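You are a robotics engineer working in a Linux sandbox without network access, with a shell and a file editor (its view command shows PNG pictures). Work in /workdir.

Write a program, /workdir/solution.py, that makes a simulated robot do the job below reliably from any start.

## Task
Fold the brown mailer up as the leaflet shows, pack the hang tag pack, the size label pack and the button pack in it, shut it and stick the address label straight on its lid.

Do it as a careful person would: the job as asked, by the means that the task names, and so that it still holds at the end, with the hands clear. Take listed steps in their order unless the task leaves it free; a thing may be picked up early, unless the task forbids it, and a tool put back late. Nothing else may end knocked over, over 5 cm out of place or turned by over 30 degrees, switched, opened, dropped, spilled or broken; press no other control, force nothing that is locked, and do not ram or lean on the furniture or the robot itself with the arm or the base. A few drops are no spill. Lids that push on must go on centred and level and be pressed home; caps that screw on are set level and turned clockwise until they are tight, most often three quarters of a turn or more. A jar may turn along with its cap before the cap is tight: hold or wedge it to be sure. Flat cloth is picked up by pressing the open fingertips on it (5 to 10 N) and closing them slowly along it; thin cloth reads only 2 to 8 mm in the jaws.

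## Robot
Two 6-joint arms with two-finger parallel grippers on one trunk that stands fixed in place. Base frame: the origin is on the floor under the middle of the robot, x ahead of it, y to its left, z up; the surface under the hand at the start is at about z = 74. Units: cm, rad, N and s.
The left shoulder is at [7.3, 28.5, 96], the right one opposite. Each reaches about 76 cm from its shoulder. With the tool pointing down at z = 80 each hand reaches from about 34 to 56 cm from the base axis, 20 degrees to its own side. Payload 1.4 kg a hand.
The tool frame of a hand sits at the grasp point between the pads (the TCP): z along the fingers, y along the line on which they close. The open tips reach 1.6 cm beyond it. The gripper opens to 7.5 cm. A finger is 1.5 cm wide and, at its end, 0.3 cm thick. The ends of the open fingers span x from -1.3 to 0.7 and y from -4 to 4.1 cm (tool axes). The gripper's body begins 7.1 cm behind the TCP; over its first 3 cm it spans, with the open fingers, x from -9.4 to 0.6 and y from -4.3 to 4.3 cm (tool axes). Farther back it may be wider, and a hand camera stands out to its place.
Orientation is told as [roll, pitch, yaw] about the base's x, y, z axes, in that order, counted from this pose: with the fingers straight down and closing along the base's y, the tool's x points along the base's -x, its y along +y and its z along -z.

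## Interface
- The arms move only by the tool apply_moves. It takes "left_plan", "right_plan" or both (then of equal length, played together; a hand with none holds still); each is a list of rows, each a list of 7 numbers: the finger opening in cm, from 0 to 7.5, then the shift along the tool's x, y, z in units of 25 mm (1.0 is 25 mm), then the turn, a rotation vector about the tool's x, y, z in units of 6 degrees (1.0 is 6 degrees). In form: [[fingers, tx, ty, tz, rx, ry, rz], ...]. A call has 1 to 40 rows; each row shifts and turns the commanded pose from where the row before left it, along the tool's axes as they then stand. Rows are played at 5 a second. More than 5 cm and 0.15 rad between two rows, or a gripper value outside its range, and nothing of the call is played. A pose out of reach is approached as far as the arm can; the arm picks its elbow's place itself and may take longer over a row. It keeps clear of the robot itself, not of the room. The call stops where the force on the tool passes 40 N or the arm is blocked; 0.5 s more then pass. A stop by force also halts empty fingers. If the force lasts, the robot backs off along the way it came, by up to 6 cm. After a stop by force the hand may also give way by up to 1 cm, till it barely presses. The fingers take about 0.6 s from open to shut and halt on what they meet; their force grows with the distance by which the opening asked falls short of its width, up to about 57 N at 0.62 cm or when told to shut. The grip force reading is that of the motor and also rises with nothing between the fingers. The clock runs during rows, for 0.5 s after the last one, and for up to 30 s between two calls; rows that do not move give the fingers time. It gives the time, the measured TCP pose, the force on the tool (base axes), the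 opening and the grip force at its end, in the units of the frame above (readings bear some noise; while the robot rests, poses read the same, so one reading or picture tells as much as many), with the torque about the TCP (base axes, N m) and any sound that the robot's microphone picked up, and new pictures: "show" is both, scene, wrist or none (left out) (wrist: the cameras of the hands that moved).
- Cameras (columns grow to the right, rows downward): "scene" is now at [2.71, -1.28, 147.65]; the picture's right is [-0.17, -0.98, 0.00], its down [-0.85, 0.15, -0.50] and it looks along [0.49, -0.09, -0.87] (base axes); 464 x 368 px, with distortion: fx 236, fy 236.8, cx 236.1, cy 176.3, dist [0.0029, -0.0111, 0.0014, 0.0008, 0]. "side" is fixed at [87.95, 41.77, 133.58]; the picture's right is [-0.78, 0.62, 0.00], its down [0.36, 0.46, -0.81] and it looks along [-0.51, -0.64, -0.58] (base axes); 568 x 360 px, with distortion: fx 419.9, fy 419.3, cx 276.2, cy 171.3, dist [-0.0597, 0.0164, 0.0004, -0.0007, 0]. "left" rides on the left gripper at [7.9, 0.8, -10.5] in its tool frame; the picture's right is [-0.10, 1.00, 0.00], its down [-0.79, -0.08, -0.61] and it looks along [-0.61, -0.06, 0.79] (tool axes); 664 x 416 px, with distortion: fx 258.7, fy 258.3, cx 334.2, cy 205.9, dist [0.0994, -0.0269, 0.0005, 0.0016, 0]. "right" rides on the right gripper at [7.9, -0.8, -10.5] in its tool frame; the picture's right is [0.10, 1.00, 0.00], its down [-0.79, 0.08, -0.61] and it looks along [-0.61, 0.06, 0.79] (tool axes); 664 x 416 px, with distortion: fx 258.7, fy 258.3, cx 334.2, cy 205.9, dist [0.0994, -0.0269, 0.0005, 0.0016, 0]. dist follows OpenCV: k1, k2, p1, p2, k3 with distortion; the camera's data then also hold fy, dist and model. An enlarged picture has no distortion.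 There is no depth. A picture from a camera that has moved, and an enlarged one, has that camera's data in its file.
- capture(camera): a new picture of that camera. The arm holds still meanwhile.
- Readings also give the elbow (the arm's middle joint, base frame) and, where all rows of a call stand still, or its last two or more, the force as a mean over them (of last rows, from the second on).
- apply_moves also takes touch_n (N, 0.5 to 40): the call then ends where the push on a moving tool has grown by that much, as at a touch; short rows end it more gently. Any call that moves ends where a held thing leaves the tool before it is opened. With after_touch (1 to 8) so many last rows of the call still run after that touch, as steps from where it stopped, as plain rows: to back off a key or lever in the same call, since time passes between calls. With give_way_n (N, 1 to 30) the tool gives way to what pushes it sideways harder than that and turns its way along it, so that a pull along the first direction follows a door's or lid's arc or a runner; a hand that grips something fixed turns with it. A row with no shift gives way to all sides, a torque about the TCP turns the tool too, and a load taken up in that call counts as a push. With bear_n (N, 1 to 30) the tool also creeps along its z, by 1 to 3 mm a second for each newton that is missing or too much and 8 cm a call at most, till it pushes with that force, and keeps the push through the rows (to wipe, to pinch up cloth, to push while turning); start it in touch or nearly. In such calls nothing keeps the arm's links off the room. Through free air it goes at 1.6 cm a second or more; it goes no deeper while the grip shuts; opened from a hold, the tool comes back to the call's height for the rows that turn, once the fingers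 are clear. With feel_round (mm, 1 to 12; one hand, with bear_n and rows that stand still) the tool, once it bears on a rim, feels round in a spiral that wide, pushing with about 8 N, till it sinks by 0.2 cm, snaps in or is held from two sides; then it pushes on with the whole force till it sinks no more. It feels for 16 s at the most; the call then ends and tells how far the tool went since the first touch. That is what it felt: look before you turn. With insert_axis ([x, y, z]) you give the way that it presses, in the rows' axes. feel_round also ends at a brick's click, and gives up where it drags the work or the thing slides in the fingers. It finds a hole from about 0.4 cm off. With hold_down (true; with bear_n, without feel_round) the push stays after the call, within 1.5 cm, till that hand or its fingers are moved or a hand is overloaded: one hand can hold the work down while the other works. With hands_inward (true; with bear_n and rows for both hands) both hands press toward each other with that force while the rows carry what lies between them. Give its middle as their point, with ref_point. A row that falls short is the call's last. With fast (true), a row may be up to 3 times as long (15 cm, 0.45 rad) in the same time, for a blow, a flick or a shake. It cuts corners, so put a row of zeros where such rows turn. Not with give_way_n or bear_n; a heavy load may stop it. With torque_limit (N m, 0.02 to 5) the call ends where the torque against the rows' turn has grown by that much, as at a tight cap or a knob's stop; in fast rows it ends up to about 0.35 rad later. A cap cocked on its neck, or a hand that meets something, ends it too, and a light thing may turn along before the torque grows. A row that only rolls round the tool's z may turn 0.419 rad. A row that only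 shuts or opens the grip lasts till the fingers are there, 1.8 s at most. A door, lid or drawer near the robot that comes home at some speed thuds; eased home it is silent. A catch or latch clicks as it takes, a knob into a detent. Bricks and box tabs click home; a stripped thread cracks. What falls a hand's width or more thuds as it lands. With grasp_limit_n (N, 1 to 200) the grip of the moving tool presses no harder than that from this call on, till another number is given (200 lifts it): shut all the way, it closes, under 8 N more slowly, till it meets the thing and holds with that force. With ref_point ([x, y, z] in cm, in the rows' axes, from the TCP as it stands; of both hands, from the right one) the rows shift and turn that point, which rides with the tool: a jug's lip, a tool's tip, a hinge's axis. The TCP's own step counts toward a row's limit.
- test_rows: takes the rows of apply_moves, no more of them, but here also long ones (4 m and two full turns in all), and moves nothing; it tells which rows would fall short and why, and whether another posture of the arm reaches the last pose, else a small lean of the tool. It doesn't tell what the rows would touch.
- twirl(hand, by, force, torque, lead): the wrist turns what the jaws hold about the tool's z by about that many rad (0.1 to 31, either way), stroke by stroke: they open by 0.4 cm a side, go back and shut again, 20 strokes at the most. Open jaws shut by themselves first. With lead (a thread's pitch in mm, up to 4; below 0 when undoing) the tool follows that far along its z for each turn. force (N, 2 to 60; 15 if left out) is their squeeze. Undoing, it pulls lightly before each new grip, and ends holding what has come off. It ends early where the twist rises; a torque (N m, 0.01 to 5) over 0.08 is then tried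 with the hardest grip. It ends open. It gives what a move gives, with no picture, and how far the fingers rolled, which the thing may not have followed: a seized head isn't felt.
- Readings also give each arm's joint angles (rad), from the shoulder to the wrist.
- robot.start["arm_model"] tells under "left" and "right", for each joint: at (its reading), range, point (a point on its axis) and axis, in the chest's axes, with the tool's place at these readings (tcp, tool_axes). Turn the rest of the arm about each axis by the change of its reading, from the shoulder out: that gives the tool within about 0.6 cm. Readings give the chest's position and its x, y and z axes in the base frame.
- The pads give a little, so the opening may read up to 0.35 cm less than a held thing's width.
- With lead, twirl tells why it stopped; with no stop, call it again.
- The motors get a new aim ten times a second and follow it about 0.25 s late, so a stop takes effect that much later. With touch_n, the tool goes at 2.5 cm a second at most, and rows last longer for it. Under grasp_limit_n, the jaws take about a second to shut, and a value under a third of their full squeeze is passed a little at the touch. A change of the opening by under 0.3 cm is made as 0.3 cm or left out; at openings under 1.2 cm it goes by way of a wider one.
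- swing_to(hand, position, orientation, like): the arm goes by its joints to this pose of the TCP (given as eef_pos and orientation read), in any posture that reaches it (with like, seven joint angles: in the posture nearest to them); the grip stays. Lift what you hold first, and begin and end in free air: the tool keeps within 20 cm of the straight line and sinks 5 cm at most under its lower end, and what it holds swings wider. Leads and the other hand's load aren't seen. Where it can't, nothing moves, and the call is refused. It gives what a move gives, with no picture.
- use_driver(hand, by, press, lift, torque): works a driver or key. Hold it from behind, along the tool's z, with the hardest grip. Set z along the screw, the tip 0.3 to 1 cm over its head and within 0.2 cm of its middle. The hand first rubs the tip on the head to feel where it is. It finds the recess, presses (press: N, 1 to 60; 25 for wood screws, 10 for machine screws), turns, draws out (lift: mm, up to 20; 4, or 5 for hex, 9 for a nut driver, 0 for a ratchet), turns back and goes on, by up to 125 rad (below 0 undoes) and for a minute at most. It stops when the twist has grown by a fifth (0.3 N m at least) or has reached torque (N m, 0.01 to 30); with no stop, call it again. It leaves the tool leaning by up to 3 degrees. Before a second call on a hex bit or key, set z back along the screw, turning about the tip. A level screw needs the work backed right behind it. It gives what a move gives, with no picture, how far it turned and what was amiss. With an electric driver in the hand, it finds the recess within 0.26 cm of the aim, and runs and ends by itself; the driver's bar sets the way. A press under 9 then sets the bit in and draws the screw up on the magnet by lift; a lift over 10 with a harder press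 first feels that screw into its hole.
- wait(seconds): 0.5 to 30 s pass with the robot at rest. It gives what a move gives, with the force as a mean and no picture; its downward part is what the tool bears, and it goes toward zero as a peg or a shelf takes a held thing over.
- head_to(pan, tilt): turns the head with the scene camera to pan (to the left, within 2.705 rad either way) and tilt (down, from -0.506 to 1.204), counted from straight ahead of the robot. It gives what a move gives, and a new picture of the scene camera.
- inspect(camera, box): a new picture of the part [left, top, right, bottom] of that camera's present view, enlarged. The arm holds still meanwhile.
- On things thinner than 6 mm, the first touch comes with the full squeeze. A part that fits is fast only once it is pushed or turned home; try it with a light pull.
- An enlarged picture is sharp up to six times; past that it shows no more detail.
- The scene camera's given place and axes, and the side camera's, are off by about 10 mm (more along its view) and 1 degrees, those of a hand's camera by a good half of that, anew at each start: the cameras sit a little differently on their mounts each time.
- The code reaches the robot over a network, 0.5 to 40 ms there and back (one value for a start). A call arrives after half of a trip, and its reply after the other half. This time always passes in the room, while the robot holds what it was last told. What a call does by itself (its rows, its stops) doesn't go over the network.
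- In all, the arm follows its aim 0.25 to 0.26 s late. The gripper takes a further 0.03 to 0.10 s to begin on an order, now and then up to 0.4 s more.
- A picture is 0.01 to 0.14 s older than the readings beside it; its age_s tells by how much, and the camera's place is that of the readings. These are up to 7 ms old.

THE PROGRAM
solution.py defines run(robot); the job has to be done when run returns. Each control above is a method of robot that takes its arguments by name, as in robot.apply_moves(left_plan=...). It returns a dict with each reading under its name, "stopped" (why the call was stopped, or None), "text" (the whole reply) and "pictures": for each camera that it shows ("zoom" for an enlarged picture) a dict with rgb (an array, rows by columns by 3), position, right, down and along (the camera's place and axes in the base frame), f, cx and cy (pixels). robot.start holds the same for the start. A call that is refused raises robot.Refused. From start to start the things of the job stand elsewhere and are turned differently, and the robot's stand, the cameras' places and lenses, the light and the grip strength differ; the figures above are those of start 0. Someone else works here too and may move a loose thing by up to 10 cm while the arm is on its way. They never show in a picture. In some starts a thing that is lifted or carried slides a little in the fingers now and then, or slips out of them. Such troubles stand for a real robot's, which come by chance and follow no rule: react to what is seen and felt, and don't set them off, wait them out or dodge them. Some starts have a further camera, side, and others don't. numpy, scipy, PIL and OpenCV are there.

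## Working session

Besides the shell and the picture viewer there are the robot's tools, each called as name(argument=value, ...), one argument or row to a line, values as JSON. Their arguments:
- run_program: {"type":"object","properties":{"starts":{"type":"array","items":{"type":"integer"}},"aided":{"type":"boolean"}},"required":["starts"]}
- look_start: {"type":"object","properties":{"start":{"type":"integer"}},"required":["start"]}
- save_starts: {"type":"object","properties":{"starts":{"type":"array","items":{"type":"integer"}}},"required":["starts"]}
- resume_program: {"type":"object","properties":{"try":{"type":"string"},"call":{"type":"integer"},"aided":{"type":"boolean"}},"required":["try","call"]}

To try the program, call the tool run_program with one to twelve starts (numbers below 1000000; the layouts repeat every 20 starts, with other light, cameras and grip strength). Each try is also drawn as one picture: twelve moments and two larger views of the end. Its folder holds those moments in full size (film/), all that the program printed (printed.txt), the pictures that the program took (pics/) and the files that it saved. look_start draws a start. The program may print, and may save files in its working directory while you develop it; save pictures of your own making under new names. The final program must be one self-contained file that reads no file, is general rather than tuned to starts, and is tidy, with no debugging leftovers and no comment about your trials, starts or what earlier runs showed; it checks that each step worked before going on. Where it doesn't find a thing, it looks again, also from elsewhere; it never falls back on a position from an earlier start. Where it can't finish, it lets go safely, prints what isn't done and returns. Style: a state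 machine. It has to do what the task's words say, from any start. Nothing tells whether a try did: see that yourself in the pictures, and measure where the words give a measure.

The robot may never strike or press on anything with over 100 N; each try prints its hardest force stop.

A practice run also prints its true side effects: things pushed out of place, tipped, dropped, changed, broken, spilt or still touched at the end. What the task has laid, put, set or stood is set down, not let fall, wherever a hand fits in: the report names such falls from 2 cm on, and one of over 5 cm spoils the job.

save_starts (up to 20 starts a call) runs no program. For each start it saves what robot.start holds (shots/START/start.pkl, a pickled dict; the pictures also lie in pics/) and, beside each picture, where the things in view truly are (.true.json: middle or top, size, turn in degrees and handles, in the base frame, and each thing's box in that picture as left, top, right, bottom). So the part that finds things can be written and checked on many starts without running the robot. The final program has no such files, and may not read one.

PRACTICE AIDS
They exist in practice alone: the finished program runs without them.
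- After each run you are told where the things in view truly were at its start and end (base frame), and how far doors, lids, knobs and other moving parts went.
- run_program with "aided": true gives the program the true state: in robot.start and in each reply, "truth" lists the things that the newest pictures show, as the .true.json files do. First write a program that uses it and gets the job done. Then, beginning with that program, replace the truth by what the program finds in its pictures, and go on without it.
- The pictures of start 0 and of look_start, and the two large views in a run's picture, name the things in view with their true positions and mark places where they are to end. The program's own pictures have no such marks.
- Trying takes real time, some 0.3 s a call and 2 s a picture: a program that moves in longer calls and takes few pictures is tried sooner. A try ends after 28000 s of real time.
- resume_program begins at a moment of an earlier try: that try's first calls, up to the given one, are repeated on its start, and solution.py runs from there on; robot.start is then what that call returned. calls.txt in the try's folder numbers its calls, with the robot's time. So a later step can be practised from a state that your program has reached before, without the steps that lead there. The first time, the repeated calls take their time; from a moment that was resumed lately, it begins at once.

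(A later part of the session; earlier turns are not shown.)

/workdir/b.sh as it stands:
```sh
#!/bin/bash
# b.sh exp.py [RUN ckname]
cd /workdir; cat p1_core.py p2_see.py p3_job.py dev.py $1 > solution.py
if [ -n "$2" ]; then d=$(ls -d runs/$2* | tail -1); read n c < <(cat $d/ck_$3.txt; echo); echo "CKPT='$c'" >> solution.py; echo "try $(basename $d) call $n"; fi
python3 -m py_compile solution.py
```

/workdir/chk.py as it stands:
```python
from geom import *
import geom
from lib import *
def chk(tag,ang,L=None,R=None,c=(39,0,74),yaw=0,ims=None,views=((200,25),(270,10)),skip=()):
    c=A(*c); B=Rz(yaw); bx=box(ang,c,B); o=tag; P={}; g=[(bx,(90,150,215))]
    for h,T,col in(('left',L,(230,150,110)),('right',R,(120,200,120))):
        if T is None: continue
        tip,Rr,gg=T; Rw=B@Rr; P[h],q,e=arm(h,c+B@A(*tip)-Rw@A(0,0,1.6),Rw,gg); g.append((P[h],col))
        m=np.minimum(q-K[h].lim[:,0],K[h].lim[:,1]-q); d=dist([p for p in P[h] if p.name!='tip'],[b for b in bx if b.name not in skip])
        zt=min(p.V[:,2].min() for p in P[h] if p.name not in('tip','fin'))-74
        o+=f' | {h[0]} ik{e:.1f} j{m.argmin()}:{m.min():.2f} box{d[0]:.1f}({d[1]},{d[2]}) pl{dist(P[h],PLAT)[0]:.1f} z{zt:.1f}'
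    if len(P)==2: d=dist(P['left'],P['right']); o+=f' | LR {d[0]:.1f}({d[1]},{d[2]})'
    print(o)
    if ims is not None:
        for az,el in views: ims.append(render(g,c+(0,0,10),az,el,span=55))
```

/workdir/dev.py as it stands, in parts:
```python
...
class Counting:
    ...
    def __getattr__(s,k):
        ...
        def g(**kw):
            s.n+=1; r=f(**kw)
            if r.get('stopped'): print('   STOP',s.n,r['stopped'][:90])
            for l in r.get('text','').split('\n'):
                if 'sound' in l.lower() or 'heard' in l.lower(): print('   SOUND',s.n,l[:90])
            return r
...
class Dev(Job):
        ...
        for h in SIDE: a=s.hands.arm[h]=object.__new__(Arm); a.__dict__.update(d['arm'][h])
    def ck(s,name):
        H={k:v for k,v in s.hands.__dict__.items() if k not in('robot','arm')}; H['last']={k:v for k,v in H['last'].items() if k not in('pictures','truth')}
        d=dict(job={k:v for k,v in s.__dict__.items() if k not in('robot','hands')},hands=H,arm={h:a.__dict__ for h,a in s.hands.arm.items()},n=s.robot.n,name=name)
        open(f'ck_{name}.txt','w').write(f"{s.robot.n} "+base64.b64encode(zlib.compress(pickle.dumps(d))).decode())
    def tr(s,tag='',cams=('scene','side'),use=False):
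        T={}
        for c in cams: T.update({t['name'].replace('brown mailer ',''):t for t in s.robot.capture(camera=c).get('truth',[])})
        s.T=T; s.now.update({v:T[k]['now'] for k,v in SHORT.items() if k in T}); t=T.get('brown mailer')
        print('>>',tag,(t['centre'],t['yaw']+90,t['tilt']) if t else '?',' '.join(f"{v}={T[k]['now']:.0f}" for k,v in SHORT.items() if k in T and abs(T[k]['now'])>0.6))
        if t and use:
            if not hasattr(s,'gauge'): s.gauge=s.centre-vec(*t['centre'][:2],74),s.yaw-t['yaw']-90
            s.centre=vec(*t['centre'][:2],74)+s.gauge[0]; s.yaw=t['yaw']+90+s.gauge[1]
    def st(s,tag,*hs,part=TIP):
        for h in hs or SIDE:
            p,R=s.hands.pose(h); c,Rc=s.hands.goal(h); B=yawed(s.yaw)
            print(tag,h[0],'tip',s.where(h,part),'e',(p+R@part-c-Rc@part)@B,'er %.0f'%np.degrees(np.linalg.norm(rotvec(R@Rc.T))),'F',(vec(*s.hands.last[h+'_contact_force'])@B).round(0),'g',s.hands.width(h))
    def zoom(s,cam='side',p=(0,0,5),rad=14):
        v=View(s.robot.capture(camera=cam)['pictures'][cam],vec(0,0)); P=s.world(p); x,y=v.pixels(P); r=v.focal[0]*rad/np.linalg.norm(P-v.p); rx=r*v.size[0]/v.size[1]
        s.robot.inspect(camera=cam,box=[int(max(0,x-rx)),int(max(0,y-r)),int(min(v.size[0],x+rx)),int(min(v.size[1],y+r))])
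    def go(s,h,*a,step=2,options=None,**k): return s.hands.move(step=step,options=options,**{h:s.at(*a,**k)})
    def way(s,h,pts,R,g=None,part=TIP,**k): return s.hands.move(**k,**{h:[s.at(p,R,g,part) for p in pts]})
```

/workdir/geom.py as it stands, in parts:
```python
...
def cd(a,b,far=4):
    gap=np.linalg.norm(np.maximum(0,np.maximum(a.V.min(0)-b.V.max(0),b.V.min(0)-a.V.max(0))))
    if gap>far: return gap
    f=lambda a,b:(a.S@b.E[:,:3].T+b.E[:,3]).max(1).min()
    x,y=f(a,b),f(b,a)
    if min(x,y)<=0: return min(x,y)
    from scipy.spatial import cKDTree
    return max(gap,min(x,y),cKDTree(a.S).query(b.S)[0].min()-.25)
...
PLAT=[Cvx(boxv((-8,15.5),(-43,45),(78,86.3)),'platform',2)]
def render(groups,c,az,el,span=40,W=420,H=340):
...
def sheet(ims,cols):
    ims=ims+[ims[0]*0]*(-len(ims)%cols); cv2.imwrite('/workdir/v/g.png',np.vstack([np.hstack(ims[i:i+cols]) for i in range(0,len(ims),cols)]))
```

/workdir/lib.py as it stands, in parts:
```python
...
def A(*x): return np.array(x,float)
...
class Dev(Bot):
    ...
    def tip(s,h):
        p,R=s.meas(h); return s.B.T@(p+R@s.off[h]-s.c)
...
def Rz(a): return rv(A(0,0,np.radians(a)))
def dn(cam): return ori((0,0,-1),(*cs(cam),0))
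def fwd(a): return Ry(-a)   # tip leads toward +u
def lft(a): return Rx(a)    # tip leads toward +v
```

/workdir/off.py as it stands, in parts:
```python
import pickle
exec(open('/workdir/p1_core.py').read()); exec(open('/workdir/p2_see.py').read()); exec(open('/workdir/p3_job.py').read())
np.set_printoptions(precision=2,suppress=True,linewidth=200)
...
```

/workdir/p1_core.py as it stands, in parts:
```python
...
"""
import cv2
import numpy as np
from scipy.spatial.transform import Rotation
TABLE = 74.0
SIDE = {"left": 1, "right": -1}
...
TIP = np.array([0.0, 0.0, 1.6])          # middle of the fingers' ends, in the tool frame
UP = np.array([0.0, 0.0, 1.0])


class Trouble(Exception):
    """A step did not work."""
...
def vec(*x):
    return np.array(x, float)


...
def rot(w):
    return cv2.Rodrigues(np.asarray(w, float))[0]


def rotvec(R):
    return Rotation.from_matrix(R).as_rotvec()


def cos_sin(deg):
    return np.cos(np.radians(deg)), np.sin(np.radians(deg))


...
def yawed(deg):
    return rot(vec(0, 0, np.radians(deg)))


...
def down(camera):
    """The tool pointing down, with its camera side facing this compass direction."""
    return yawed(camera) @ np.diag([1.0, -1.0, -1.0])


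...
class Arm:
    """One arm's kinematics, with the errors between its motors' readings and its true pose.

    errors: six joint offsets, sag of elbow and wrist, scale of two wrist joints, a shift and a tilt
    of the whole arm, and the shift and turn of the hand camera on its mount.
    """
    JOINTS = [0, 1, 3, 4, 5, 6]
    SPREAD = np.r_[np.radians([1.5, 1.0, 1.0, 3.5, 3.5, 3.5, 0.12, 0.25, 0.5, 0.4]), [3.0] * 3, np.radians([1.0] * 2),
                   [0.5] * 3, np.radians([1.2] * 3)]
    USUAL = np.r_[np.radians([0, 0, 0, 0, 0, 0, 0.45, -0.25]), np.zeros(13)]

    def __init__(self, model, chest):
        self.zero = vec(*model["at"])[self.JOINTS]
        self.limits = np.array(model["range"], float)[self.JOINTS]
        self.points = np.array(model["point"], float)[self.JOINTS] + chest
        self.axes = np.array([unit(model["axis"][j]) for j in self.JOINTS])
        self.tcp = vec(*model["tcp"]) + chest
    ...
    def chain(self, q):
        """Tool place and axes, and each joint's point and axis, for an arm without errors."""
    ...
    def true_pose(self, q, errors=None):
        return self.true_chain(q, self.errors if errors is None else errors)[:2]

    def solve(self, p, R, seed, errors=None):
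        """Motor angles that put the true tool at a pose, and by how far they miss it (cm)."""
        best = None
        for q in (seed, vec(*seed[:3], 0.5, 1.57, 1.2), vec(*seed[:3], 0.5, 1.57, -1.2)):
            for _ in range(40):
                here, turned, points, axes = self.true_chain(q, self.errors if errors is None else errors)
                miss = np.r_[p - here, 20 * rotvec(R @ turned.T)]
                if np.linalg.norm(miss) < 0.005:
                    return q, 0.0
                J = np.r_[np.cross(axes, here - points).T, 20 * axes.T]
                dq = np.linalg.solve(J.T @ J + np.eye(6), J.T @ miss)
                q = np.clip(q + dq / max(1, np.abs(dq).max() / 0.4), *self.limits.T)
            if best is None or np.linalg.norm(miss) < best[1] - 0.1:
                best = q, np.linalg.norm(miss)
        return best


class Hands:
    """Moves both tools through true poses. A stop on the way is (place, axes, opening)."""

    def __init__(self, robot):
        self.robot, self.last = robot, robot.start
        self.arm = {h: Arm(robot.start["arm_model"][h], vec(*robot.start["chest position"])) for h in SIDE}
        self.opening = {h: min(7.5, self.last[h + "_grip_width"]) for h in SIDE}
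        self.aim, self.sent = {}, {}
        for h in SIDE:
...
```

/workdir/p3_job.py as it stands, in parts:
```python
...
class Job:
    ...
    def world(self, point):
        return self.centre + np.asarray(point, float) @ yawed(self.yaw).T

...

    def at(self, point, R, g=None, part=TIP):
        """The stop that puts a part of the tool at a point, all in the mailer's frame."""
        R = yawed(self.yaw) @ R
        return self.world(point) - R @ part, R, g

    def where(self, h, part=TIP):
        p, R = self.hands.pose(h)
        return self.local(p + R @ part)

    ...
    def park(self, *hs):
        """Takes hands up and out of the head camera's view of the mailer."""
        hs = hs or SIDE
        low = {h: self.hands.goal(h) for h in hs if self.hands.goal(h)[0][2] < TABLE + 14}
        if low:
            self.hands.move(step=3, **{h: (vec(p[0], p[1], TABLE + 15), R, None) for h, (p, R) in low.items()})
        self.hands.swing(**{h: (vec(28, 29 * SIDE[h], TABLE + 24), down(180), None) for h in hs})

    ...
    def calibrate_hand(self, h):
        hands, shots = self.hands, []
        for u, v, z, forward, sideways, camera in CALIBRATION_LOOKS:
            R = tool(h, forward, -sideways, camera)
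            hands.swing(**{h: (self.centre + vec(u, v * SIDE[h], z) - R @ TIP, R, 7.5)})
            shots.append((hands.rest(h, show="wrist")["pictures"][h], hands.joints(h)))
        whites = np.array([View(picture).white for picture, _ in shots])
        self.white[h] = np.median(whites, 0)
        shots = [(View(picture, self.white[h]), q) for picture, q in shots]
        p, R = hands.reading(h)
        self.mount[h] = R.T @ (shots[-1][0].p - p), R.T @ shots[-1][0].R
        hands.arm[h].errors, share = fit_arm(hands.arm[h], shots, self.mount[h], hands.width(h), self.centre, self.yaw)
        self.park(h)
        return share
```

```bash
cd /workdir
python3 - <<'EOF'
s=open('/workdir/p1_core.py').read()
i=s.index('class Hands:')
s=s[:i]+'''class Stop(NamedTuple):
    """A true tool pose with the fingers' opening and the force (N) that the tip is to exert there. None keeps either."""
    p: np.ndarray
    R: np.ndarray
    g: float = None
    push: np.ndarray = FREE


class Hands:
    """Moves both tools through stops. The joints are springs: aim = where a hand should be + give, which makes its push."""

    def __init__(self, robot):
        self.robot, self.last = robot, robot.start
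        self.arm = {h: Arm(robot.start["arm_model"][h], vec(*robot.start["chest position"])) for h in SIDE}
        self.opening = {h: min(7.5, self.last[h + "_grip_width"]) for h in SIDE}
        self.want, self.give, self.sent = {}, {}, {}
        for h in SIDE:
            self.resync(h)

    def resync(self, h):
        self.want[h], self.give[h], self.sent[h] = self.joints(h), np.zeros(6), self.reading(h)

    def settle(self, h):
        """Counts on from where the hand has got to, under the strain that it now has."""
        q = self.joints(h)
        self.want[h], self.give[h] = q, self.want[h] + self.give[h] - q

    def joints(self, h):
        """The motors' angles, taken from the pose reading, which has less noise than theirs."""
        arm, read = self.arm[h], vec(*self.last[h + "_joint angles"])[Arm.JOINTS]
        q, miss = arm.solve(*self.reading(h), read, 0 * arm.errors)
        return q if miss < 0.05 else read

    def reading(self, h):
        turn = Rotation.from_euler("xyz", self.last[h + "_orientation"]).as_matrix()
        return vec(*self.last[h + "_eef_pos"]), turn @ down(180)

    def pose(self, h):
        return self.arm[h].true_pose(self.joints(h))

    def goal(self, h):
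        return self.arm[h].true_pose(self.want[h])

    def width(self, h):
        return self.last[h + "_grip_width"]

    def force(self, h):
        """The force that the tip exerts, by how far the joints give."""
        q = self.joints(h)
        return np.linalg.lstsq(self.arm[h].give_per_newton(q), self.want[h] + self.give[h] - q, rcond=None)[0]

    def reaches(self, h, p, R, margin=0.05):
        q, miss = self.arm[h].solve(p, R, self.want[h])
        return miss < 0.05 and np.abs(self.arm[h].limits - q[:, None]).min() > margin

    def solve(self, h, p, R, seed):
        q, miss = self.arm[h].solve(p, R, seed)
        if miss > 1.0:
            raise Trouble(f"the {h} hand does not reach {np.round(p, 1)}")
        return q

    def move(self, step=2.0, turn=7.0, show="none", options=None, **ways):
        """Straight lines from stop to stop; both hands' lists are played side by side."""
        ways = {h: way if isinstance(way, list) else [way] for h, way in ways.items()}
        tracks = {h: [(self.want[h], self.give[h], self.opening[h])] for h in ways}
        for stops in zip(*ways.values()):
            legs, count = {}, 1
            for h, (p, R, g, push) in zip(ways, stops):
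                q, give, opening = tracks[h][-1]
                p0, R0 = self.arm[h].true_pose(q)
                more = 0 * give if push is None else self.arm[h].give_per_newton(self.arm[h].solve(p, R, q)[0]) @ push - give
                legs[h] = p0, R0, p - p0, rotvec(R0.T @ R), give, more, opening if g is None else g
                need = max(np.linalg.norm(p - p0) / step, np.degrees(np.linalg.norm(legs[h][3])) / turn, abs(more).max() / 0.03)
                count = max(count, int(np.ceil(need - 0.05)))
            for h, (p0, R0, shift, swing, give, more, g) in legs.items():
                for k in np.arange(1, count + 1) / count:
                    tracks[h].append((self.solve(h, p0 + k * shift, R0 @ rot(k * swing), tracks[h][-1][0]), give + k * more, g))
        return self.play(tracks, show, options)

    def swing(self, show="none", **stops):
        """Goes through free air by the joints, which suits large turns of the wrist."""
        tracks = {}
        for h, (p, R, g, _) in stops.items():
            g = self.opening[h] if g is None else g
            tracks[h] = [(self.want[h], self.give[h], g), (self.solve(h, p, R, self.want[h]), np.zeros(6), g)]
        return self.play(tracks, show)

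    def play(self, tracks, show="none", options=None):
        """Turns lists of (motor angles, give, opening) into rows and has them played."""
        rows = {h: [] for h in tracks}
        for i in range(1, len(next(iter(tracks.values())))):
            count = 1
            while True:
                legs = {h: self.leg(h, track[i - 1], track[i], count) for h, track in tracks.items()}
                if all(np.linalg.norm(row[1:4]) < 1.7 and np.linalg.norm(row[4:]) < 1.4 for leg, _ in legs.values() for row in leg):
                    break
                count += 1
            for h, (leg, end) in legs.items():
                rows[h] += leg
                self.sent[h], (self.want[h], self.give[h], self.opening[h]) = end, tracks[h][i]
        count = len(next(iter(rows.values())))
        for i in range(0, count, 40):
            plans = {h + "_plan": rows[h][i:i + 40] for h in rows}
            self.last = self.robot.apply_moves(show=show if i + 40 >= count else "none", **plans, **(options or {}))
            if self.last["stopped"]:
                for h in rows:
                    self.resync(h)
                break
        return self.last

    def leg(self, h, start, end, count):
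        rows, (p0, R0) = [], self.sent[h]
        q0, q1 = start[0] + start[1], end[0] + end[1]
        for k in np.arange(1, count + 1) / count:
            p, R = self.arm[h].chain(q0 + k * (q1 - q0))[:2]
            rows.append(np.r_[end[2], R0.T @ (p - p0) / 2.5, np.degrees(rotvec(R0.T @ R)) / 6].tolist())
            p0, R0 = p, R
        return rows, (p0, R0)

    def rest(self, h, g=None, rows=2, show="none", options=None):
        """Stands still, to work the fingers or to let the arm settle."""
        return self.play({h: [(self.want[h], self.give[h], self.opening[h] if g is None else g)] * (rows + 1)}, show, options)
'''
s=s.replace('''    def solve(self, p, R, seed, errors=None):''','''    def give_per_newton(self, q):
        """How far each joint's aim has to lead for a force at the tip."""
        p, R, points, axes = self.chain(q)
        return np.cross(axes, p + R @ TIP - points) / self.STIFFNESS[:, None]

    def solve(self, p, R, seed, errors=None):''')
s=s.replace('''    JOINTS = [0, 1, 3, 4, 5, 6]
''','''    JOINTS = [0, 1, 3, 4, 5, 6]
    STIFFNESS = vec(7000, 7500, 7500, 1400, 1100, 1100)      # N cm / rad
''')
s=s.replace('import cv2\n','from typing import NamedTuple\n\nimport cv2\n').replace("UP = np.array([0.0, 0.0, 1.0])\n","UP = np.array([0.0, 0.0, 1.0])\nFREE = np.zeros(3)\n")
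open('/workdir/p1_core.py','w').write(s)
s=open('/workdir/p3_job.py').read()
s=s.replace('''    def at(self, point, R, g=None, part=TIP):
        """The stop that puts a part of the tool at a point, all in the mailer's frame."""
        R = yawed(self.yaw) @ R
        return self.world(point) - R @ part, R, g
''','''    def at(self, point, R, g=None, part=TIP, push=FREE):
        """The stop that puts a part of the tool at a point, all in the mailer's frame."""
        B = yawed(self.yaw)
        return Stop(self.world(point) - B @ R @ part, B @ R, g, None if push is None else B @ push)
''')
s=s.replace("{h: (vec(p[0], p[1], TABLE + 15), R, None) for","{h: Stop(vec(p[0], p[1], TABLE + 15), R) for").replace("{h: (vec(28, 29 * SIDE[h], TABLE + 24), down(180), None) for","{h: Stop(vec(28, 29 * SIDE[h], TABLE + 24), down(180)) for").replace("{h: (self.centre + vec(u, v * SIDE[h], z) - R @ TIP, R, 7.5)}","{h: Stop(self.centre + vec(u, v * SIDE[h], z) - R @ TIP, R, 7.5)}")
open('/workdir/p3_job.py','w').write(s)
s=open('/workdir/dev.py').read()
s=s.replace("    def ck(s,name):","""        if 'aim' in d['hands']: s.hands.want=s.hands.__dict__.pop('aim'); s.hands.give={h:np.zeros(6) for h in SIDE}
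    def ck(s,name):""")
s=s.replace("'F',(vec(*s.hands.last[h+'_contact_force'])@B).round(0)","'f',(s.hands.force(h)@B).round(1)")
s=s.replace("def way(s,h,pts,R,g=None,part=TIP,**k): return s.hands.move(**k,**{h:[s.at(p,R,g,part) for p in pts]})","def way(s,h,pts,R,g=None,part=TIP,push=FREE,**k): return s.hands.move(**k,**{h:[s.at(p,R,g,part,push) for p in pts]})")
open('/workdir/dev.py','w').write(s)
EOF
cat > t.py <<'EOF'
from chk import *
def tool(h,f,i,c):
    s=1 if h=='left' else -1
    return fwd(f)@lft(-s*i)@dn(s*c)
ims=[]
for x in (34,38):
  for f,i in((30,25),(40,25),(40,35),(45,10)):
    chk(f'x{x} {f} {i}',{'F':8},((0,3,.3),tool('left',0,35,90),4),((-11.4,-5,.1),tool('right',f,i,90),0),c=(x,0,74))
    chk(f'   end',{'F':110},((0,3,.3),tool('left',0,35,90),4),((-4.2,-5,5),tool('right',f,i,90),0),c=(x,0,74))
EOF
python3 t.py
```

```text
x34 30 25 | l ik0.0 j2:0.90 box1.9(fin,base) pl7.8 z4.8 | r ik0.0 j2:0.31 box0.9(fin,F) pl-3.1 z4.2 | LR 6.6(mount,body)
   end | l ik0.0 j2:0.90 box-0.8(fin,F) pl7.8 z4.8 | r ik0.0 j2:0.46 box1.4(fin,F) pl4.1 z9.1 | LR 2.1(mount,fin)
x34 40 25 | l ik0.0 j2:0.90 box1.9(fin,base) pl7.8 z4.8 | r ik0.0 j2:0.28 box1.0(fin,F) pl-4.1 z3.0 | LR 7.4(mount,tip)
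   end | l ik0.0 j2:0.90 box-0.8(fin,F) pl7.8 z4.8 | r ik0.0 j2:0.36 box1.6(fin,F) pl2.3 z7.9 | LR 2.9(mount,fin)
x34 40 35 | l ik0.0 j2:0.90 box1.9(fin,base) pl7.8 z4.8 | r ik0.0 j2:0.14 box0.8(fin,F) pl-4.0 z2.3 | LR 7.6(mount,tip)
   end | l ik0.0 j2:0.90 box-0.8(fin,F) pl7.8 z4.8 | r ik0.0 j2:0.24 box1.2(fin,F) pl2.0 z7.2 | LR 3.9(mount,fin)
x34 45 10 | l ik0.0 j2:0.90 box1.9(fin,base) pl7.8 z4.8 | r ik0.0 j2:0.55 box1.4(fin,F) pl-4.1 z2.8 | LR 4.9(fore,wrist5)
   end | l ik0.0 j2:0.90 box-0.8(fin,F) pl7.8 z4.8 | r ik0.0 j2:0.57 box2.1(fin,F) pl1.8 z7.7 | LR 2.5(mount,fin)
x38 30 25 | l ik0.0 j4:1.03 box1.9(fin,base) pl7.5 z4.8 | r ik0.0 j2:0.37 box0.9(fin,F) pl0.1 z4.2 | LR 6.6(mount,body)
   end | l ik0.0 j4:1.03 box-0.8(fin,F) pl7.5 z4.8 | r ik0.0 j2:0.56 box1.4(fin,F) pl6.7 z9.1 | LR 2.1(mount,fin)
x38 40 25 | l ik0.0 j4:1.03 box1.9(fin,base) pl7.5 z4.8 | r ik0.0 j2:0.31 box1.0(fin,F) pl-2.0 z3.0 | LR 7.4(mount,tip)
   end | l ik0.0 j4:1.03 box-0.8(fin,F) pl7.5 z4.8 | r ik0.0 j2:0.45 box1.6(fin,F) pl4.7 z7.9 | LR 2.9(mount,fin)
x38 40 35 | l ik0.0 j4:1.03 box1.9(fin,base) pl7.5 z4.8 | r ik0.0 j2:0.19 box0.8(fin,F) pl-2.2 z2.3 | LR 7.6(mount,tip)
   end | l ik0.0 j4:1.03 box-0.8(fin,F) pl7.5 z4.8 | r ik0.0 j2:0.34 box1.2(fin,F) pl4.8 z7.2 | LR 3.9(mount,fin)
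x38 45 10 | l ik0.0 j4:1.03 box1.9(fin,base) pl7.5 z4.8 | r ik0.0 j2:0.55 box1.4(fin,F) pl-2.8 z2.8 | LR 7.4(fin,tip)
   end | l ik0.0 j4:1.03 box-0.8(fin,F) pl7.5 z4.8 | r ik0.0 j2:0.63 box2.1(fin,F) pl3.4 z7.7 | LR 2.5(mount,fin)
```

```bash
cd /workdir && cat > x1.py <<'EOF'

def run(robot):
    b=Dev(robot); H=b.hands
    RL=tool('left',0,35,90); C=vec(.6,0,1.6); h='right'; v=-5; R=tool(h,25,30,90); P=vec(.6,0,1.6)
    H.swing(left=b.at((2,3,6),RL,3,C),right=b.at((-13,v,6),R,0,P))
    b.go('left',(2,3,.3),RL,3,C); b.go('left',(2,3,.3),RL,3,C,push=vec(0,0,-15)); b.st('hold','left',part=C); b.tr('',['scene'],True)
    def arc(a,r,n=0):
        c,s=cos_sin(a); return vec(-5.67-r*c-n*s,v,.15+r*s-n*c)
    b.way(h,[(-12.5,v,1.5),(-12.5,v,.15),(-11.5,v,.15)],R,0,P,step=.5); b.st('under',h,part=P); b.tr('',['side']); b.zoom(p=(-10,v,1),rad=6)
    for a in (15,25,35,45,55,65,75,85,95,105,110):
        H.settle(h); b.go(h,arc(a,5.3,.5),R,0,P,push=None); b.st(f'a{a} {arc(a,5.3,.5)}',h,part=P); b.tr('',['side'])
    b.zoom(p=(-4,0,4),rad=12); b.st('hold','left',part=C)
    b.go(h,arc(60,5.3,.5),R,0,P); b.tr('rel',['side']); robot.wait(seconds=10); b.tr('10s',['side'])
EOF
./b.sh x1.py 029 pry
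```

```text
try 029_start9 call 55
```

```bash
cd /workdir && sed -n '46,58p' runs/029_start9/calls.txt | cut -c1-150; ls runs/029_start9
```

```text
46 65.5 s apply_moves
47 66.5 s apply_moves
48 71.5 s apply_moves
49 74.5 s apply_moves
50 77.8 s apply_moves
51 83.4 s apply_moves
52 86.2 s apply_moves
53 87.2 s apply_moves
54 88.5 s apply_moves
55 88.5 s capture
56 89.9 s apply_moves
57 92.2 s apply_moves
58 93.0 s apply_moves
calls.txt
ck_pry.txt
film
film.png
k.pkl
pics
printed.txt
solution.py
```

resume_program(
  try="029_start9",
  call=55,
  aided=true,
)

```text
start 9: the program ran to its end; ended at 118 s after 36 calls; force stops 1, the hardest at 40 N; side effects: parcel is still touched; picture: runs/030_start9/film.png
truly, at the start (base frame, cm): brown mailer middle [39.2, 0.7, 74.1], turned -84.0 degrees; hang tag pack middle [48.7, -31.8, 74.8], turned 155.0 degrees; brown mailer inside top [39.6, 0.7, 74.3], turned -84.0 degrees; size label pack middle [55.3, -17.5, 74.8], turned -117.0 degrees; button pack middle [30.2, -20.9, 74.8], turned -93.0 degrees; address label middle [50.1, 25.4, 81.5], turned -56.0 degrees; brown mailer left front ear middle [29.4, 10.7, 74.1], turned to -0.0 degrees (shut 90.0, open 0.0); brown mailer left outer wall middle [37.9, 12.6, 74.1], turned to -0.0 degrees (shut 90.0, open 0.0); brown mailer left wall top middle [37.5, 16.1, 74.1], turned to 0.0 degrees (shut 90.0, open 0.0); brown mailer right inner wall middle [41.2, -18.1, 74.1], turned to 0.0 degrees (shut 90.0, open 0.0); brown mailer front wall middle [30.4, -0.2, 74.1], turned to 0.0 degrees (shut 90.0, open 0.0); brown mailer left inner wall middle [37.1, 19.5, 74.1], turned to 0.0 degrees (shut 90.0, open 0.0); brown mailer right front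 ear middle [31.7, -11.2, 74.1], turned to -0.0 degrees (shut 90.0, open 0.0); brown mailer right wall top middle [40.8, -14.7, 74.1], turned to 0.0 degrees (shut 90.0, open 0.0); brown mailer right outer wall middle [40.4, -11.2, 74.1], turned to -0.0 degrees (shut 90.0, open 0.0); brown mailer left back ear middle [46.6, 12.5, 74.1], turned to 0.0 degrees (shut 90.0, open 0.0)
truly, at the end (base frame, cm): brown mailer middle [39.6, 0.8, 74.2], turned -84.0 degrees; hang tag pack middle [48.7, -31.8, 74.8], turned 155.0 degrees; brown mailer inside top [40.0, 0.9, 74.3], turned -84.0 degrees; size label pack middle [55.3, -17.5, 74.8], turned -117.0 degrees; button pack middle [30.2, -20.9, 74.8], turned -93.0 degrees; address label middle [50.1, 25.4, 81.5], turned -56.0 degrees; brown mailer right front ear middle [32.2, -11.1, 74.7], turned to 0.0 degrees (shut 90.0, open 0.0); brown mailer front wall middle [30.9, -0.2, 74.8], turned to 11.2 degrees (shut 90.0, open 0.0); brown mailer back wall middle [48.3, 1.8, 74.2], turned to -0.0 degrees (shut 90.0, open 0.0); brown mailer left outer wall middle [38.2, 12.7, 74.2], turned to 0.0 degrees (shut 90.0, open 0.0); brown mailer left back ear middle [46.9, 12.7, 74.2], turned to 0.0 degrees (shut 90.0, open 0.0); brown mailer left wall top middle [37.8, 16.2, 74.2], turned to -0.0 degrees (shut 90.0, open 0.0); brown mailer left front ear middle [29.8, 10.8, 74.7], turned to 0.0 degrees (shut 90.0, open 0.0); brown mailer right outer wall middle [40.9, -11.1, 74.2], turned to 0.0 degrees (shut 90.0, open 0.0); brown mailer right wall top middle [41.3, -14.6, 74.2], turned to -0.0 degrees (shut 90.0, open 0.0); brown mailer left inner wall middle [37.4, 19.6, 74.2], turned to -0.0 degrees (shut 90.0, open 0.0)
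truly, parts that move: brown mailer left front ear turns from 90 (shut) to 0 (open) degrees: -0 at the start, -0 to -0 on the way, 0 at the end; brown mailer left outer wall turns from 90 (shut) to 0 (open) degrees: -0 at the start, -0 to 0.2 on the way, 0 at the end; brown mailer left wall top turns from 90 (shut) to 0 (open) degrees: 0 at the start, 0 to 0 on the way, -0 at the end; brown mailer right inner wall turns from 90 (shut) to 0 (open) degrees: 0 at the start, 0 to 0 on the way, -0 at the end; brown mailer front wall turns from 90 (shut) to 0 (open) degrees: 0 at the start, 0 to 11.9 on the way, 11.2 at the end; brown mailer left inner wall turns from 90 (shut) to 0 (open) degrees: 0 at the start, 0 to 0 on the way, -0 at the end; brown mailer right front ear turns from 90 (shut) to 0 (open) degrees: -0 at the start, -0 to -0 on the way, 0 at the end; brown mailer right wall top turns from 90 (shut) to 0 (open) degrees: 0 at the start, 0 to 0 on the way, -0 at the end
hold l tip [ 1.71  3.19 -0.  ] e [-0.29  0.19 -0.3 ] er 1 f [ -0.3   0.7 -13.8] g 2.98
>>  ([38.8, 0.7, 74.1], 6.0, 0) F=9
   STOP 60 stopped in row 14 (right hand): the force on the tool passed its limit at 40 N (the readin
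under r tip [-12.43  -5.01   0.59] e [-0. -0.  0.] er 0 f [0. 0. 0.] g 0.0
>>  ([38.8, 0.6, 74.2], 6.0, 0) F=9
a15 [-10.92  -5.     1.04] r tip [-11.13  -5.17   0.81] e [-0.21 -0.17 -0.23] er 0 f [-1.1 -0.7  1.6] g 0.0
>>  ([39.2, 0.7, 74.2], 6.0, 0) F=9
a25 [-10.68  -5.     1.94] r tip [-10.91  -5.18   1.73] e [-0.22 -0.18 -0.2 ] er 1 f [-0.8 -0.4  2.1] g 0.0
>>  ([39.5, 0.8, 74.2], 6.0, 1) F=12 B=1
a35 [-10.3   -5.     2.78] r tip [-10.33  -4.94   2.75] e [-0.03  0.06 -0.03] er 0 f [-1.  -0.8  2.8] g 0.0
>>  ([39.6, 0.8, 74.2], 6.0, 0) F=11
a45 [-9.77 -5.    3.54] r tip [-9.53 -4.8   3.9 ] e [0.25 0.2  0.35] er 1 f [-0.4 -0.3  0.6] g 0.0
>>  ([39.6, 0.8, 74.2], 6.0, 0) F=11
a55 [-9.12 -5.    4.2 ] r tip [-8.96 -4.92  4.24] e [0.16 0.08 0.04] er 1 f [-0.6 -0.5  1.5] g 0.0
>>  ([39.6, 0.8, 74.2], 6.0, 0) F=11
a65 [-8.36 -5.    4.74] r tip [-8.49 -5.17  4.69] e [-0.13 -0.16 -0.05] er 0 f [-0.6 -0.5  1. ] g 0.0
>>  ([39.6, 0.8, 74.2], 6.0, 0) F=11
a75 [-7.52 -5.    5.14] r tip [-7.23 -4.85  5.42] e [0.3  0.15 0.28] er 1 f [-0.4 -0.2  0. ] g 0.0
>>  ([39.6, 0.8, 74.2], 6.0, 0) F=11
a85 [-6.63 -5.    5.39] r tip [-6.75 -5.15  5.29] e [-0.12 -0.15 -0.09] er 0 f [-0.1 -0.1 -0.2] g 0.0
>>  ([39.6, 0.8, 74.2], 6.0, 0) F=11
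a95 [-5.71 -5.    5.47] r tip [-5.84 -4.9   5.54] e [-0.14  0.11  0.07] er 0 f [ 0.9  0.6 -1.7] g 0.0
>>  ([39.6, 0.8, 74.2], 6.0, 0) F=11
a105 [-4.78 -5.    5.4 ] r tip [-4.86 -4.83  5.36] e [-0.08  0.17 -0.04] er 0 f [ 0.6  0.3 -1. ] g 0.0
>>  ([39.6, 0.8, 74.2], 6.0, 0) F=11
a110 [-4.33 -5.    5.3 ] r tip [-4.32 -5.11  5.26] e [ 0.01 -0.11 -0.04] er 0 f [ 0.1  0.2 -0.6] g 0.0
>>  ([39.6, 0.8, 74.2], 6.0, 0) F=11
hold l tip [2.07 2.75 0.54] e [ 0.07 -0.25  0.23] er 1 f [ -0.    0.3 -15.6] g 3.01
>> rel ([39.6, 0.8, 74.2], 6.0, 0) F=11
>> 10s ([39.6, 0.8, 74.2], 6.0, 0) F=11
```

```bash
cd /workdir && ls runs/030_start9/pics | head; python3 - <<'EOF'
import cv2,glob
f=sorted(glob.glob('/workdir/runs/030_start9/pics/*side*.png'))[0]
i=cv2.imread(f); i=cv2.resize(i,None,fx=2,fy=2,interpolation=cv2.INTER_CUBIC); cv2.imwrite('/workdir/v/m.png',(255*(i/255.)**0.6).astype('uint8'))
EOF
```

```text
073_scene.json
073_scene.png
078_scene.json
078_scene.png
080_side.json
080_side.png
081_side.json
081_side.png
082_zoom.json
082_zoom.png
```

View /workdir/v/m.png

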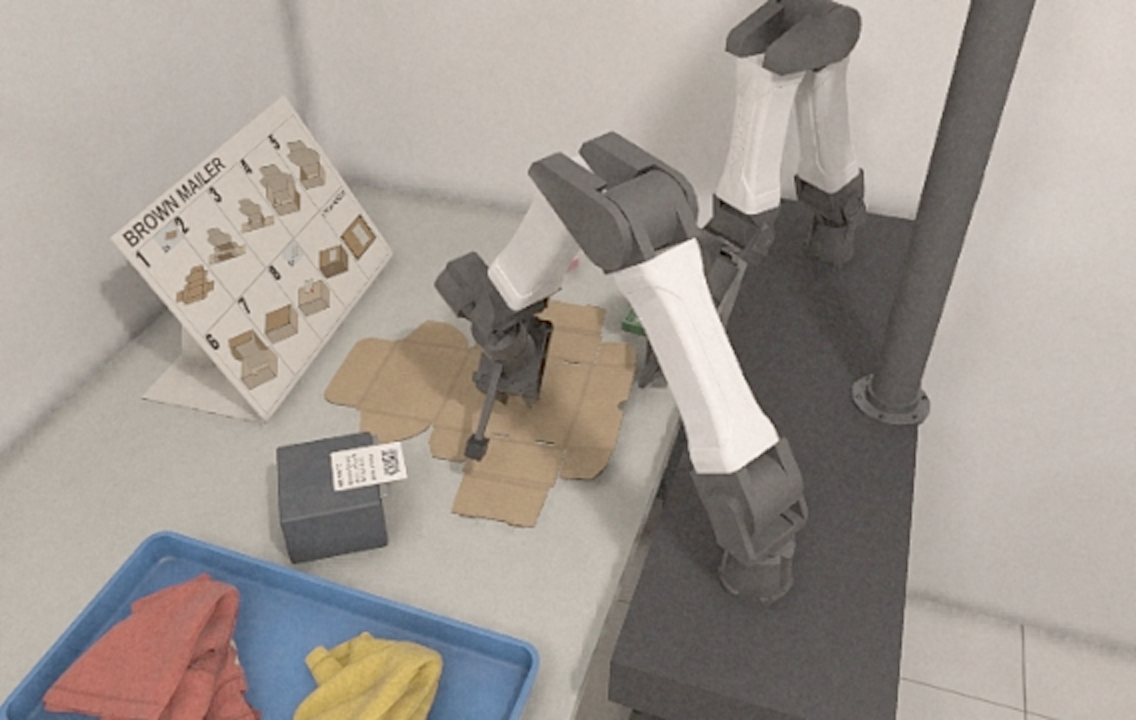

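```bash
cd /workdir && sed -n '56,62p' runs/030_start9/calls.txt | cut -c1-400; cat > t.py <<'EOF'
from chk import *
def tool(h,f,i,c):
    s=1 if h=='left' else -1
    return fwd(f)@lft(-s*i)@dn(s*c)
B=Rz(6); R=B@tool('right',25,30,90); p=A(38.8,.7,74)+B@A(-12.43,-5,.3)-R@A(.6,0,1.6)
P,q,e=arm('right',p,R,0); print(q,K['right'].lim.T)
for x in P: print(x.name,round(cd(x,PLAT[0],10),1),x.V.min(0).round(1))
ims=[render([(P,(120,200,120)),(PLAT,(90,90,90))],A(22,-12,88),az,el,span=60) for az,el in((90,0),(0,10),(0,89))]
sheet(ims,3)
EOF
python3 t.py
```

```text
56 91.4 s apply_moves
57 92.8 s apply_moves
58 94.2 s apply_moves
59 94.2 s capture
60 97.5 s apply_moves
61 97.6 s capture
62 97.6 s capture
[ 0.94  0.36  2.72 -0.6   1.51 -0.83] [[-2.58 -1.54  0.03 -1.54  0.03 -2.06]
 [ 3.02  2.06  3.05  1.54  3.11  2.06]]
tip 8.8 [24.3 -7.2 74.2]
fin 4.3 [19.8 -9.8 76.2]
mount 3.4 [ 18.9 -10.4  78.9]
tip 9.5 [25.  -7.1 74.3]
fin 7.1 [22.6 -9.5 76.5]
mount 6.2 [ 21.7 -10.1  80.2]
body 1.3 [ 16.8 -11.6  79.1]
motor 2.6 [ 17.5 -12.9  82.9]
conn 3.2 [18.5 -5.9 85.5]
cam 9.0 [ 24.5 -20.8  79.6]
stalk 6.3 [ 21.8 -19.1  81.4]
wrist5 2.0 [ 15.7 -15.4  86.7]
wrist4 6.9 [ 11.9 -19.9  93.2]
link4 2.7 [ 13.  -18.7  89. ]
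fore 9.6 [  9.4 -24.2  95.9]
upper 8.4 [  3.7 -31.8  94.7]
```

View /workdir/v/g.png

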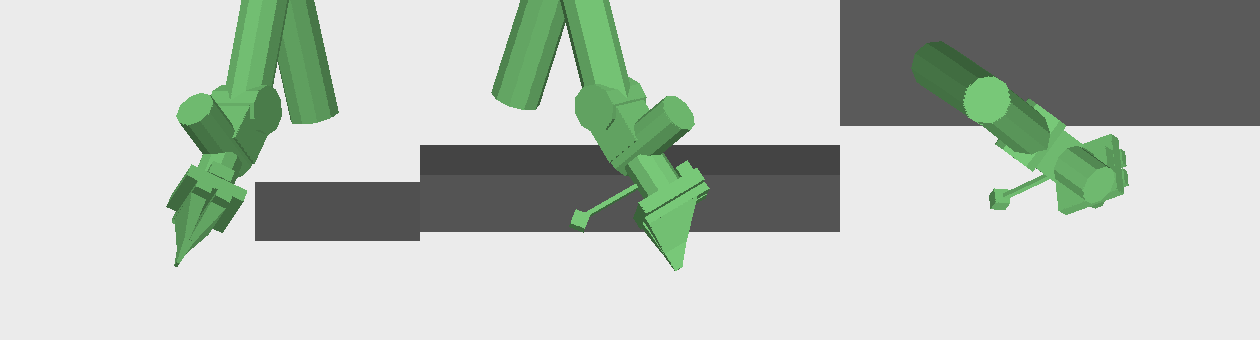

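```bash
cd /workdir && sed -i "s/r\['stopped'\]\[:90\]/r['stopped'][:260]/" dev.py && python3 - <<'EOF'
s=open('/workdir/p1_core.py').read()
s=s.replace("""                for h in rows:
                    self.resync(h)""","""                for h in SIDE:
                    self.resync(h)""")
open('/workdir/p1_core.py','w').write(s)
EOF
cat > x2.py <<'EOF'

def run(robot):
    b=Dev(robot); H=b.hands
    h='right'; v=-5; R=tool(h,25,30,90); P=vec(.6,0,1.6)
    H.swing(right=b.at((-13,v,6),R,0,P))
    for p in [(-12.5,v,3),(-12.5,v,1.5),(-12.5,v,1),(-12.5,v,.6),(-12.5,v,.3),(-12.5,v,.15),(-12,v,.15),(-11.5,v,.15)]:
        b.go(h,p,R,0,P); b.st(str(p),h,part=P); print(H.last['right_contact_force'],H.last['right_joint angles'])
        if H.last['stopped']: print(H.last['text']); break
    b.zoom(p=(-15,v,8),rad=14)
EOF
./b.sh x2.py 029 pry
```

```text
try 029_start9 call 55
```

resume_program(
  try="029_start9",
  call=55,
  aided=true,
)

```text
start 9: the program ran to its end; ended at 97 s after 11 calls; force stops 0; side effects: none; picture: runs/031_start9/film.png
truly, at the start (base frame, cm): brown mailer middle [39.2, 0.7, 74.1], turned -84.0 degrees; hang tag pack middle [48.7, -31.8, 74.8], turned 155.0 degrees; brown mailer inside top [39.6, 0.7, 74.3], turned -84.0 degrees; size label pack middle [55.3, -17.5, 74.8], turned -117.0 degrees; button pack middle [30.2, -20.9, 74.8], turned -93.0 degrees; address label middle [50.1, 25.4, 81.5], turned -56.0 degrees; brown mailer left front ear middle [29.4, 10.7, 74.1], turned to -0.0 degrees (shut 90.0, open 0.0); brown mailer left outer wall middle [37.9, 12.6, 74.1], turned to -0.0 degrees (shut 90.0, open 0.0); brown mailer left wall top middle [37.5, 16.1, 74.1], turned to 0.0 degrees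 (shut 90.0, open 0.0); brown mailer right inner wall middle [41.2, -18.1, 74.1], turned to 0.0 degrees (shut 90.0, open 0.0); brown mailer front wall middle [30.4, -0.2, 74.1], turned to 0.0 degrees (shut 90.0, open 0.0); brown mailer left inner wall middle [37.1, 19.5, 74.1], turned to 0.0 degrees (shut 90.0, open 0.0); brown mailer right front ear middle [31.7, -11.2, 74.1], turned to -0.0 degrees (shut 90.0, open 0.0); brown mailer right wall top middle [40.8, -14.7, 74.1], turned to 0.0 degrees (shut 90.0, open 0.0); brown mailer right outer wall middle [40.4, -11.2, 74.1], turned to -0.0 degrees (shut 90.0, open 0.0); brown mailer left back ear middle [46.6, 12.5, 74.1], turned to 0.0 degrees (shut 90.0, open 0.0)
truly, at the end (base frame, cm): brown mailer middle [38.8, 0.7, 74.2], turned -84.0 degrees; hang tag pack middle [48.7, -31.8, 74.8], turned 155.0 degrees; brown mailer inside top [39.2, 0.7, 74.3], turned -84.0 degrees; size label pack middle [55.3, -17.5, 74.8], turned -117.0 degrees; button pack middle [30.2, -20.9, 74.8], turned -93.0 degrees; address label middle [50.1, 25.4, 81.5], turned -56.0 degrees; brown mailer right front ear middle [31.3, -11.2, 74.6], turned to 0.0 degrees (shut 90.0, open 0.0); brown mailer front wall middle [30.1, -0.2, 74.6], turned to 8.2 degrees (shut 90.0, open 0.0); brown mailer right outer wall middle [40.0, -11.3, 74.2], turned to 0.0 degrees (shut 90.0, open 0.0); brown mailer right wall top middle [40.4, -14.7, 74.2], turned to -0.0 degrees (shut 90.0, open 0.0); brown mailer left front ear middle [29.1, 10.7, 74.6], turned to 0.0 degrees (shut 90.0, open 0.0); brown mailer right inner wall middle [40.7, -18.1, 74.2], turned to -0.0 degrees (shut 90.0, open 0.0); brown mailer left outer wall middle [37.6, 12.6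, 74.2], turned to 0.2 degrees (shut 90.0, open 0.0); brown mailer right back ear middle [48.5, -9.4, 74.2], turned to 0.0 degrees (shut 90.0, open 0.0); brown mailer back wall middle [47.6, 1.6, 74.2], turned to -0.0 degrees (shut 90.0, open 0.0); brown mailer left wall top middle [37.2, 16.1, 74.2], turned to -0.0 degrees (shut 90.0, open 0.0)
truly, parts that move: brown mailer left front ear turns from 90 (shut) to 0 (open) degrees: -0 at the start, -0 to -0 on the way, 0 at the end; brown mailer left outer wall turns from 90 (shut) to 0 (open) degrees: -0 at the start, -0 to 0.2 on the way, 0.2 at the end; brown mailer left wall top turns from 90 (shut) to 0 (open) degrees: 0 at the start, 0 to 0 on the way, -0 at the end; brown mailer right inner wall turns from 90 (shut) to 0 (open) degrees: 0 at the start, 0 to 0 on the way, -0 at the end; brown mailer front wall turns from 90 (shut) to 0 (open) degrees: 0 at the start, 0 to 8.9 on the way, 8.2 at the end; brown mailer left inner wall turns from 90 (shut) to 0 (open) degrees: 0 at the start, 0 to 0 on the way, 0 at the end; brown mailer right front ear turns from 90 (shut) to 0 (open) degrees: -0 at the start, -0 to -0 on the way, 0 at the end; brown mailer right wall top turns from 90 (shut) to 0 (open) degrees: 0 at the start, 0 to 0 on the way, -0 at the end
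(-12.5, -5, 3) r tip [-12.52  -4.95   3.11] e [-0.02  0.05  0.11] er 0 f [ 1.   1.  -2.3] g 3.58
[-1.9, -0.9, 0.7] [0.906, 0.234, 0.0, 2.676, -0.37, 1.491, -0.862]
(-12.5, -5, 1.5) r tip [-12.61  -4.98   1.48] e [-0.11  0.02 -0.02] er 0 f [ 0.7  0.9 -1.3] g 2.4
[0.1, 0.3, 2.6] [0.908, 0.318, 0.0, 2.686, -0.454, 1.492, -0.86]
(-12.5, -5, 1) r tip [-12.61  -4.96   1.  ] e [-0.11  0.03 -0.  ] er 0 f [ 0.1  0.2 -0.8] g 1.09
[-1.3, -1.7, 0.4] [0.908, 0.347, 0.0, 2.693, -0.497, 1.491, -0.864]
(-12.5, -5, 0.6) r tip [-12.56  -4.96   0.64] e [-0.06  0.04  0.04] er 0 f [ 0.1  0.1 -0.9] g 0.0
[1.1, 0.1, 2.1] [0.908, 0.368, 0.0, 2.697, -0.522, 1.487, -0.864]
(-12.5, -5, 0.3) r tip [-12.57  -4.94   0.58] e [-0.07  0.06  0.28] er 1 f [ 2.3  1.5 -5.9] g 0.0
[-1.9, -1.2, 5.4] [0.908, 0.375, 0.0, 2.704, -0.545, 1.489, -0.864]
(-12.5, -5, 0.15) r tip [-12.52  -4.98   0.58] e [-0.02  0.02  0.43] er 1 f [ 3.9  2.8 -8.9] g 0.0
[-3.9, -3.7, 8.1] [0.906, 0.375, 0.0, 2.702, -0.543, 1.487, -0.866]
(-12, -5, 0.15) r tip [-12.47  -4.93   0.54] e [-0.47  0.07  0.39] er 1 f [  5.5   3.7 -12.3] g 0.0
[-9.3, -5.8, 14.8] [0.901, 0.375, 0.0, 2.698, -0.536, 1.48, -0.869]
(-11.5, -5, 0.15) r tip [-12.43  -4.96   0.53] e [-0.93  0.04  0.38] er 1 f [  8.1   5.3 -17. ] g 0.03
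[-10.6, -8.2, 19.4] [0.892, 0.374, 0.0, 2.693, -0.522, 1.466, -0.873]
```

```bash
cd /workdir
cat > x1.py <<'EOF'

def run(robot):
    b=Dev(robot); H=b.hands
    RL=tool('left',0,35,90); C=vec(.6,0,1.6); h='right'; v=-5; R=tool(h,25,30,90); P=vec(.6,0,1.6)
    H.rest(h,0,1,options=dict(grasp_limit_n=200))
    H.swing(left=b.at((2,3,6),RL,3,C),right=b.at((-13,v,6),R,0,P))
    b.go('left',(2,3,.3),RL,3,C); b.st('hold','left',part=C); b.go('left',(2,3,.3),RL,3,C,push=vec(0,0,-15)); b.st('hold','left',part=C); b.tr('',['scene'],True)
    b.way(h,[(-12.5,v,1.2),(-12.5,v,0)],R,0,P,step=.5); z=b.where(h,P)[2]; print(z)
    def arc(a,r,n=0):
        c,s=cos_sin(a); return vec(-5.67-r*c-n*s,v,z+r*s-n*c)
    b.way(h,[(-12.5,v,z+.25),(-11.4,v,z+.25)],R,0,P,step=.5); b.st('under',h,part=P); b.tr('',['side'])
    for a in (15,25,35,45,55,65,75,85,95,105,110):
        H.settle(h); b.go(h,arc(a,5.3,.4),R,0,P,push=None); b.st(f'a{a}',h,part=P); b.tr('',['side'])
    b.zoom(p=(-4,0,4),rad=12); b.st('hold','left',part=C)
    b.go(h,arc(60,5.3,.5),R,0,P); b.tr('rel',['side']); robot.wait(seconds=10); b.tr('10s',['side'])
EOF
./b.sh x1.py 029 pry
```

```text
try 029_start9 call 55
```

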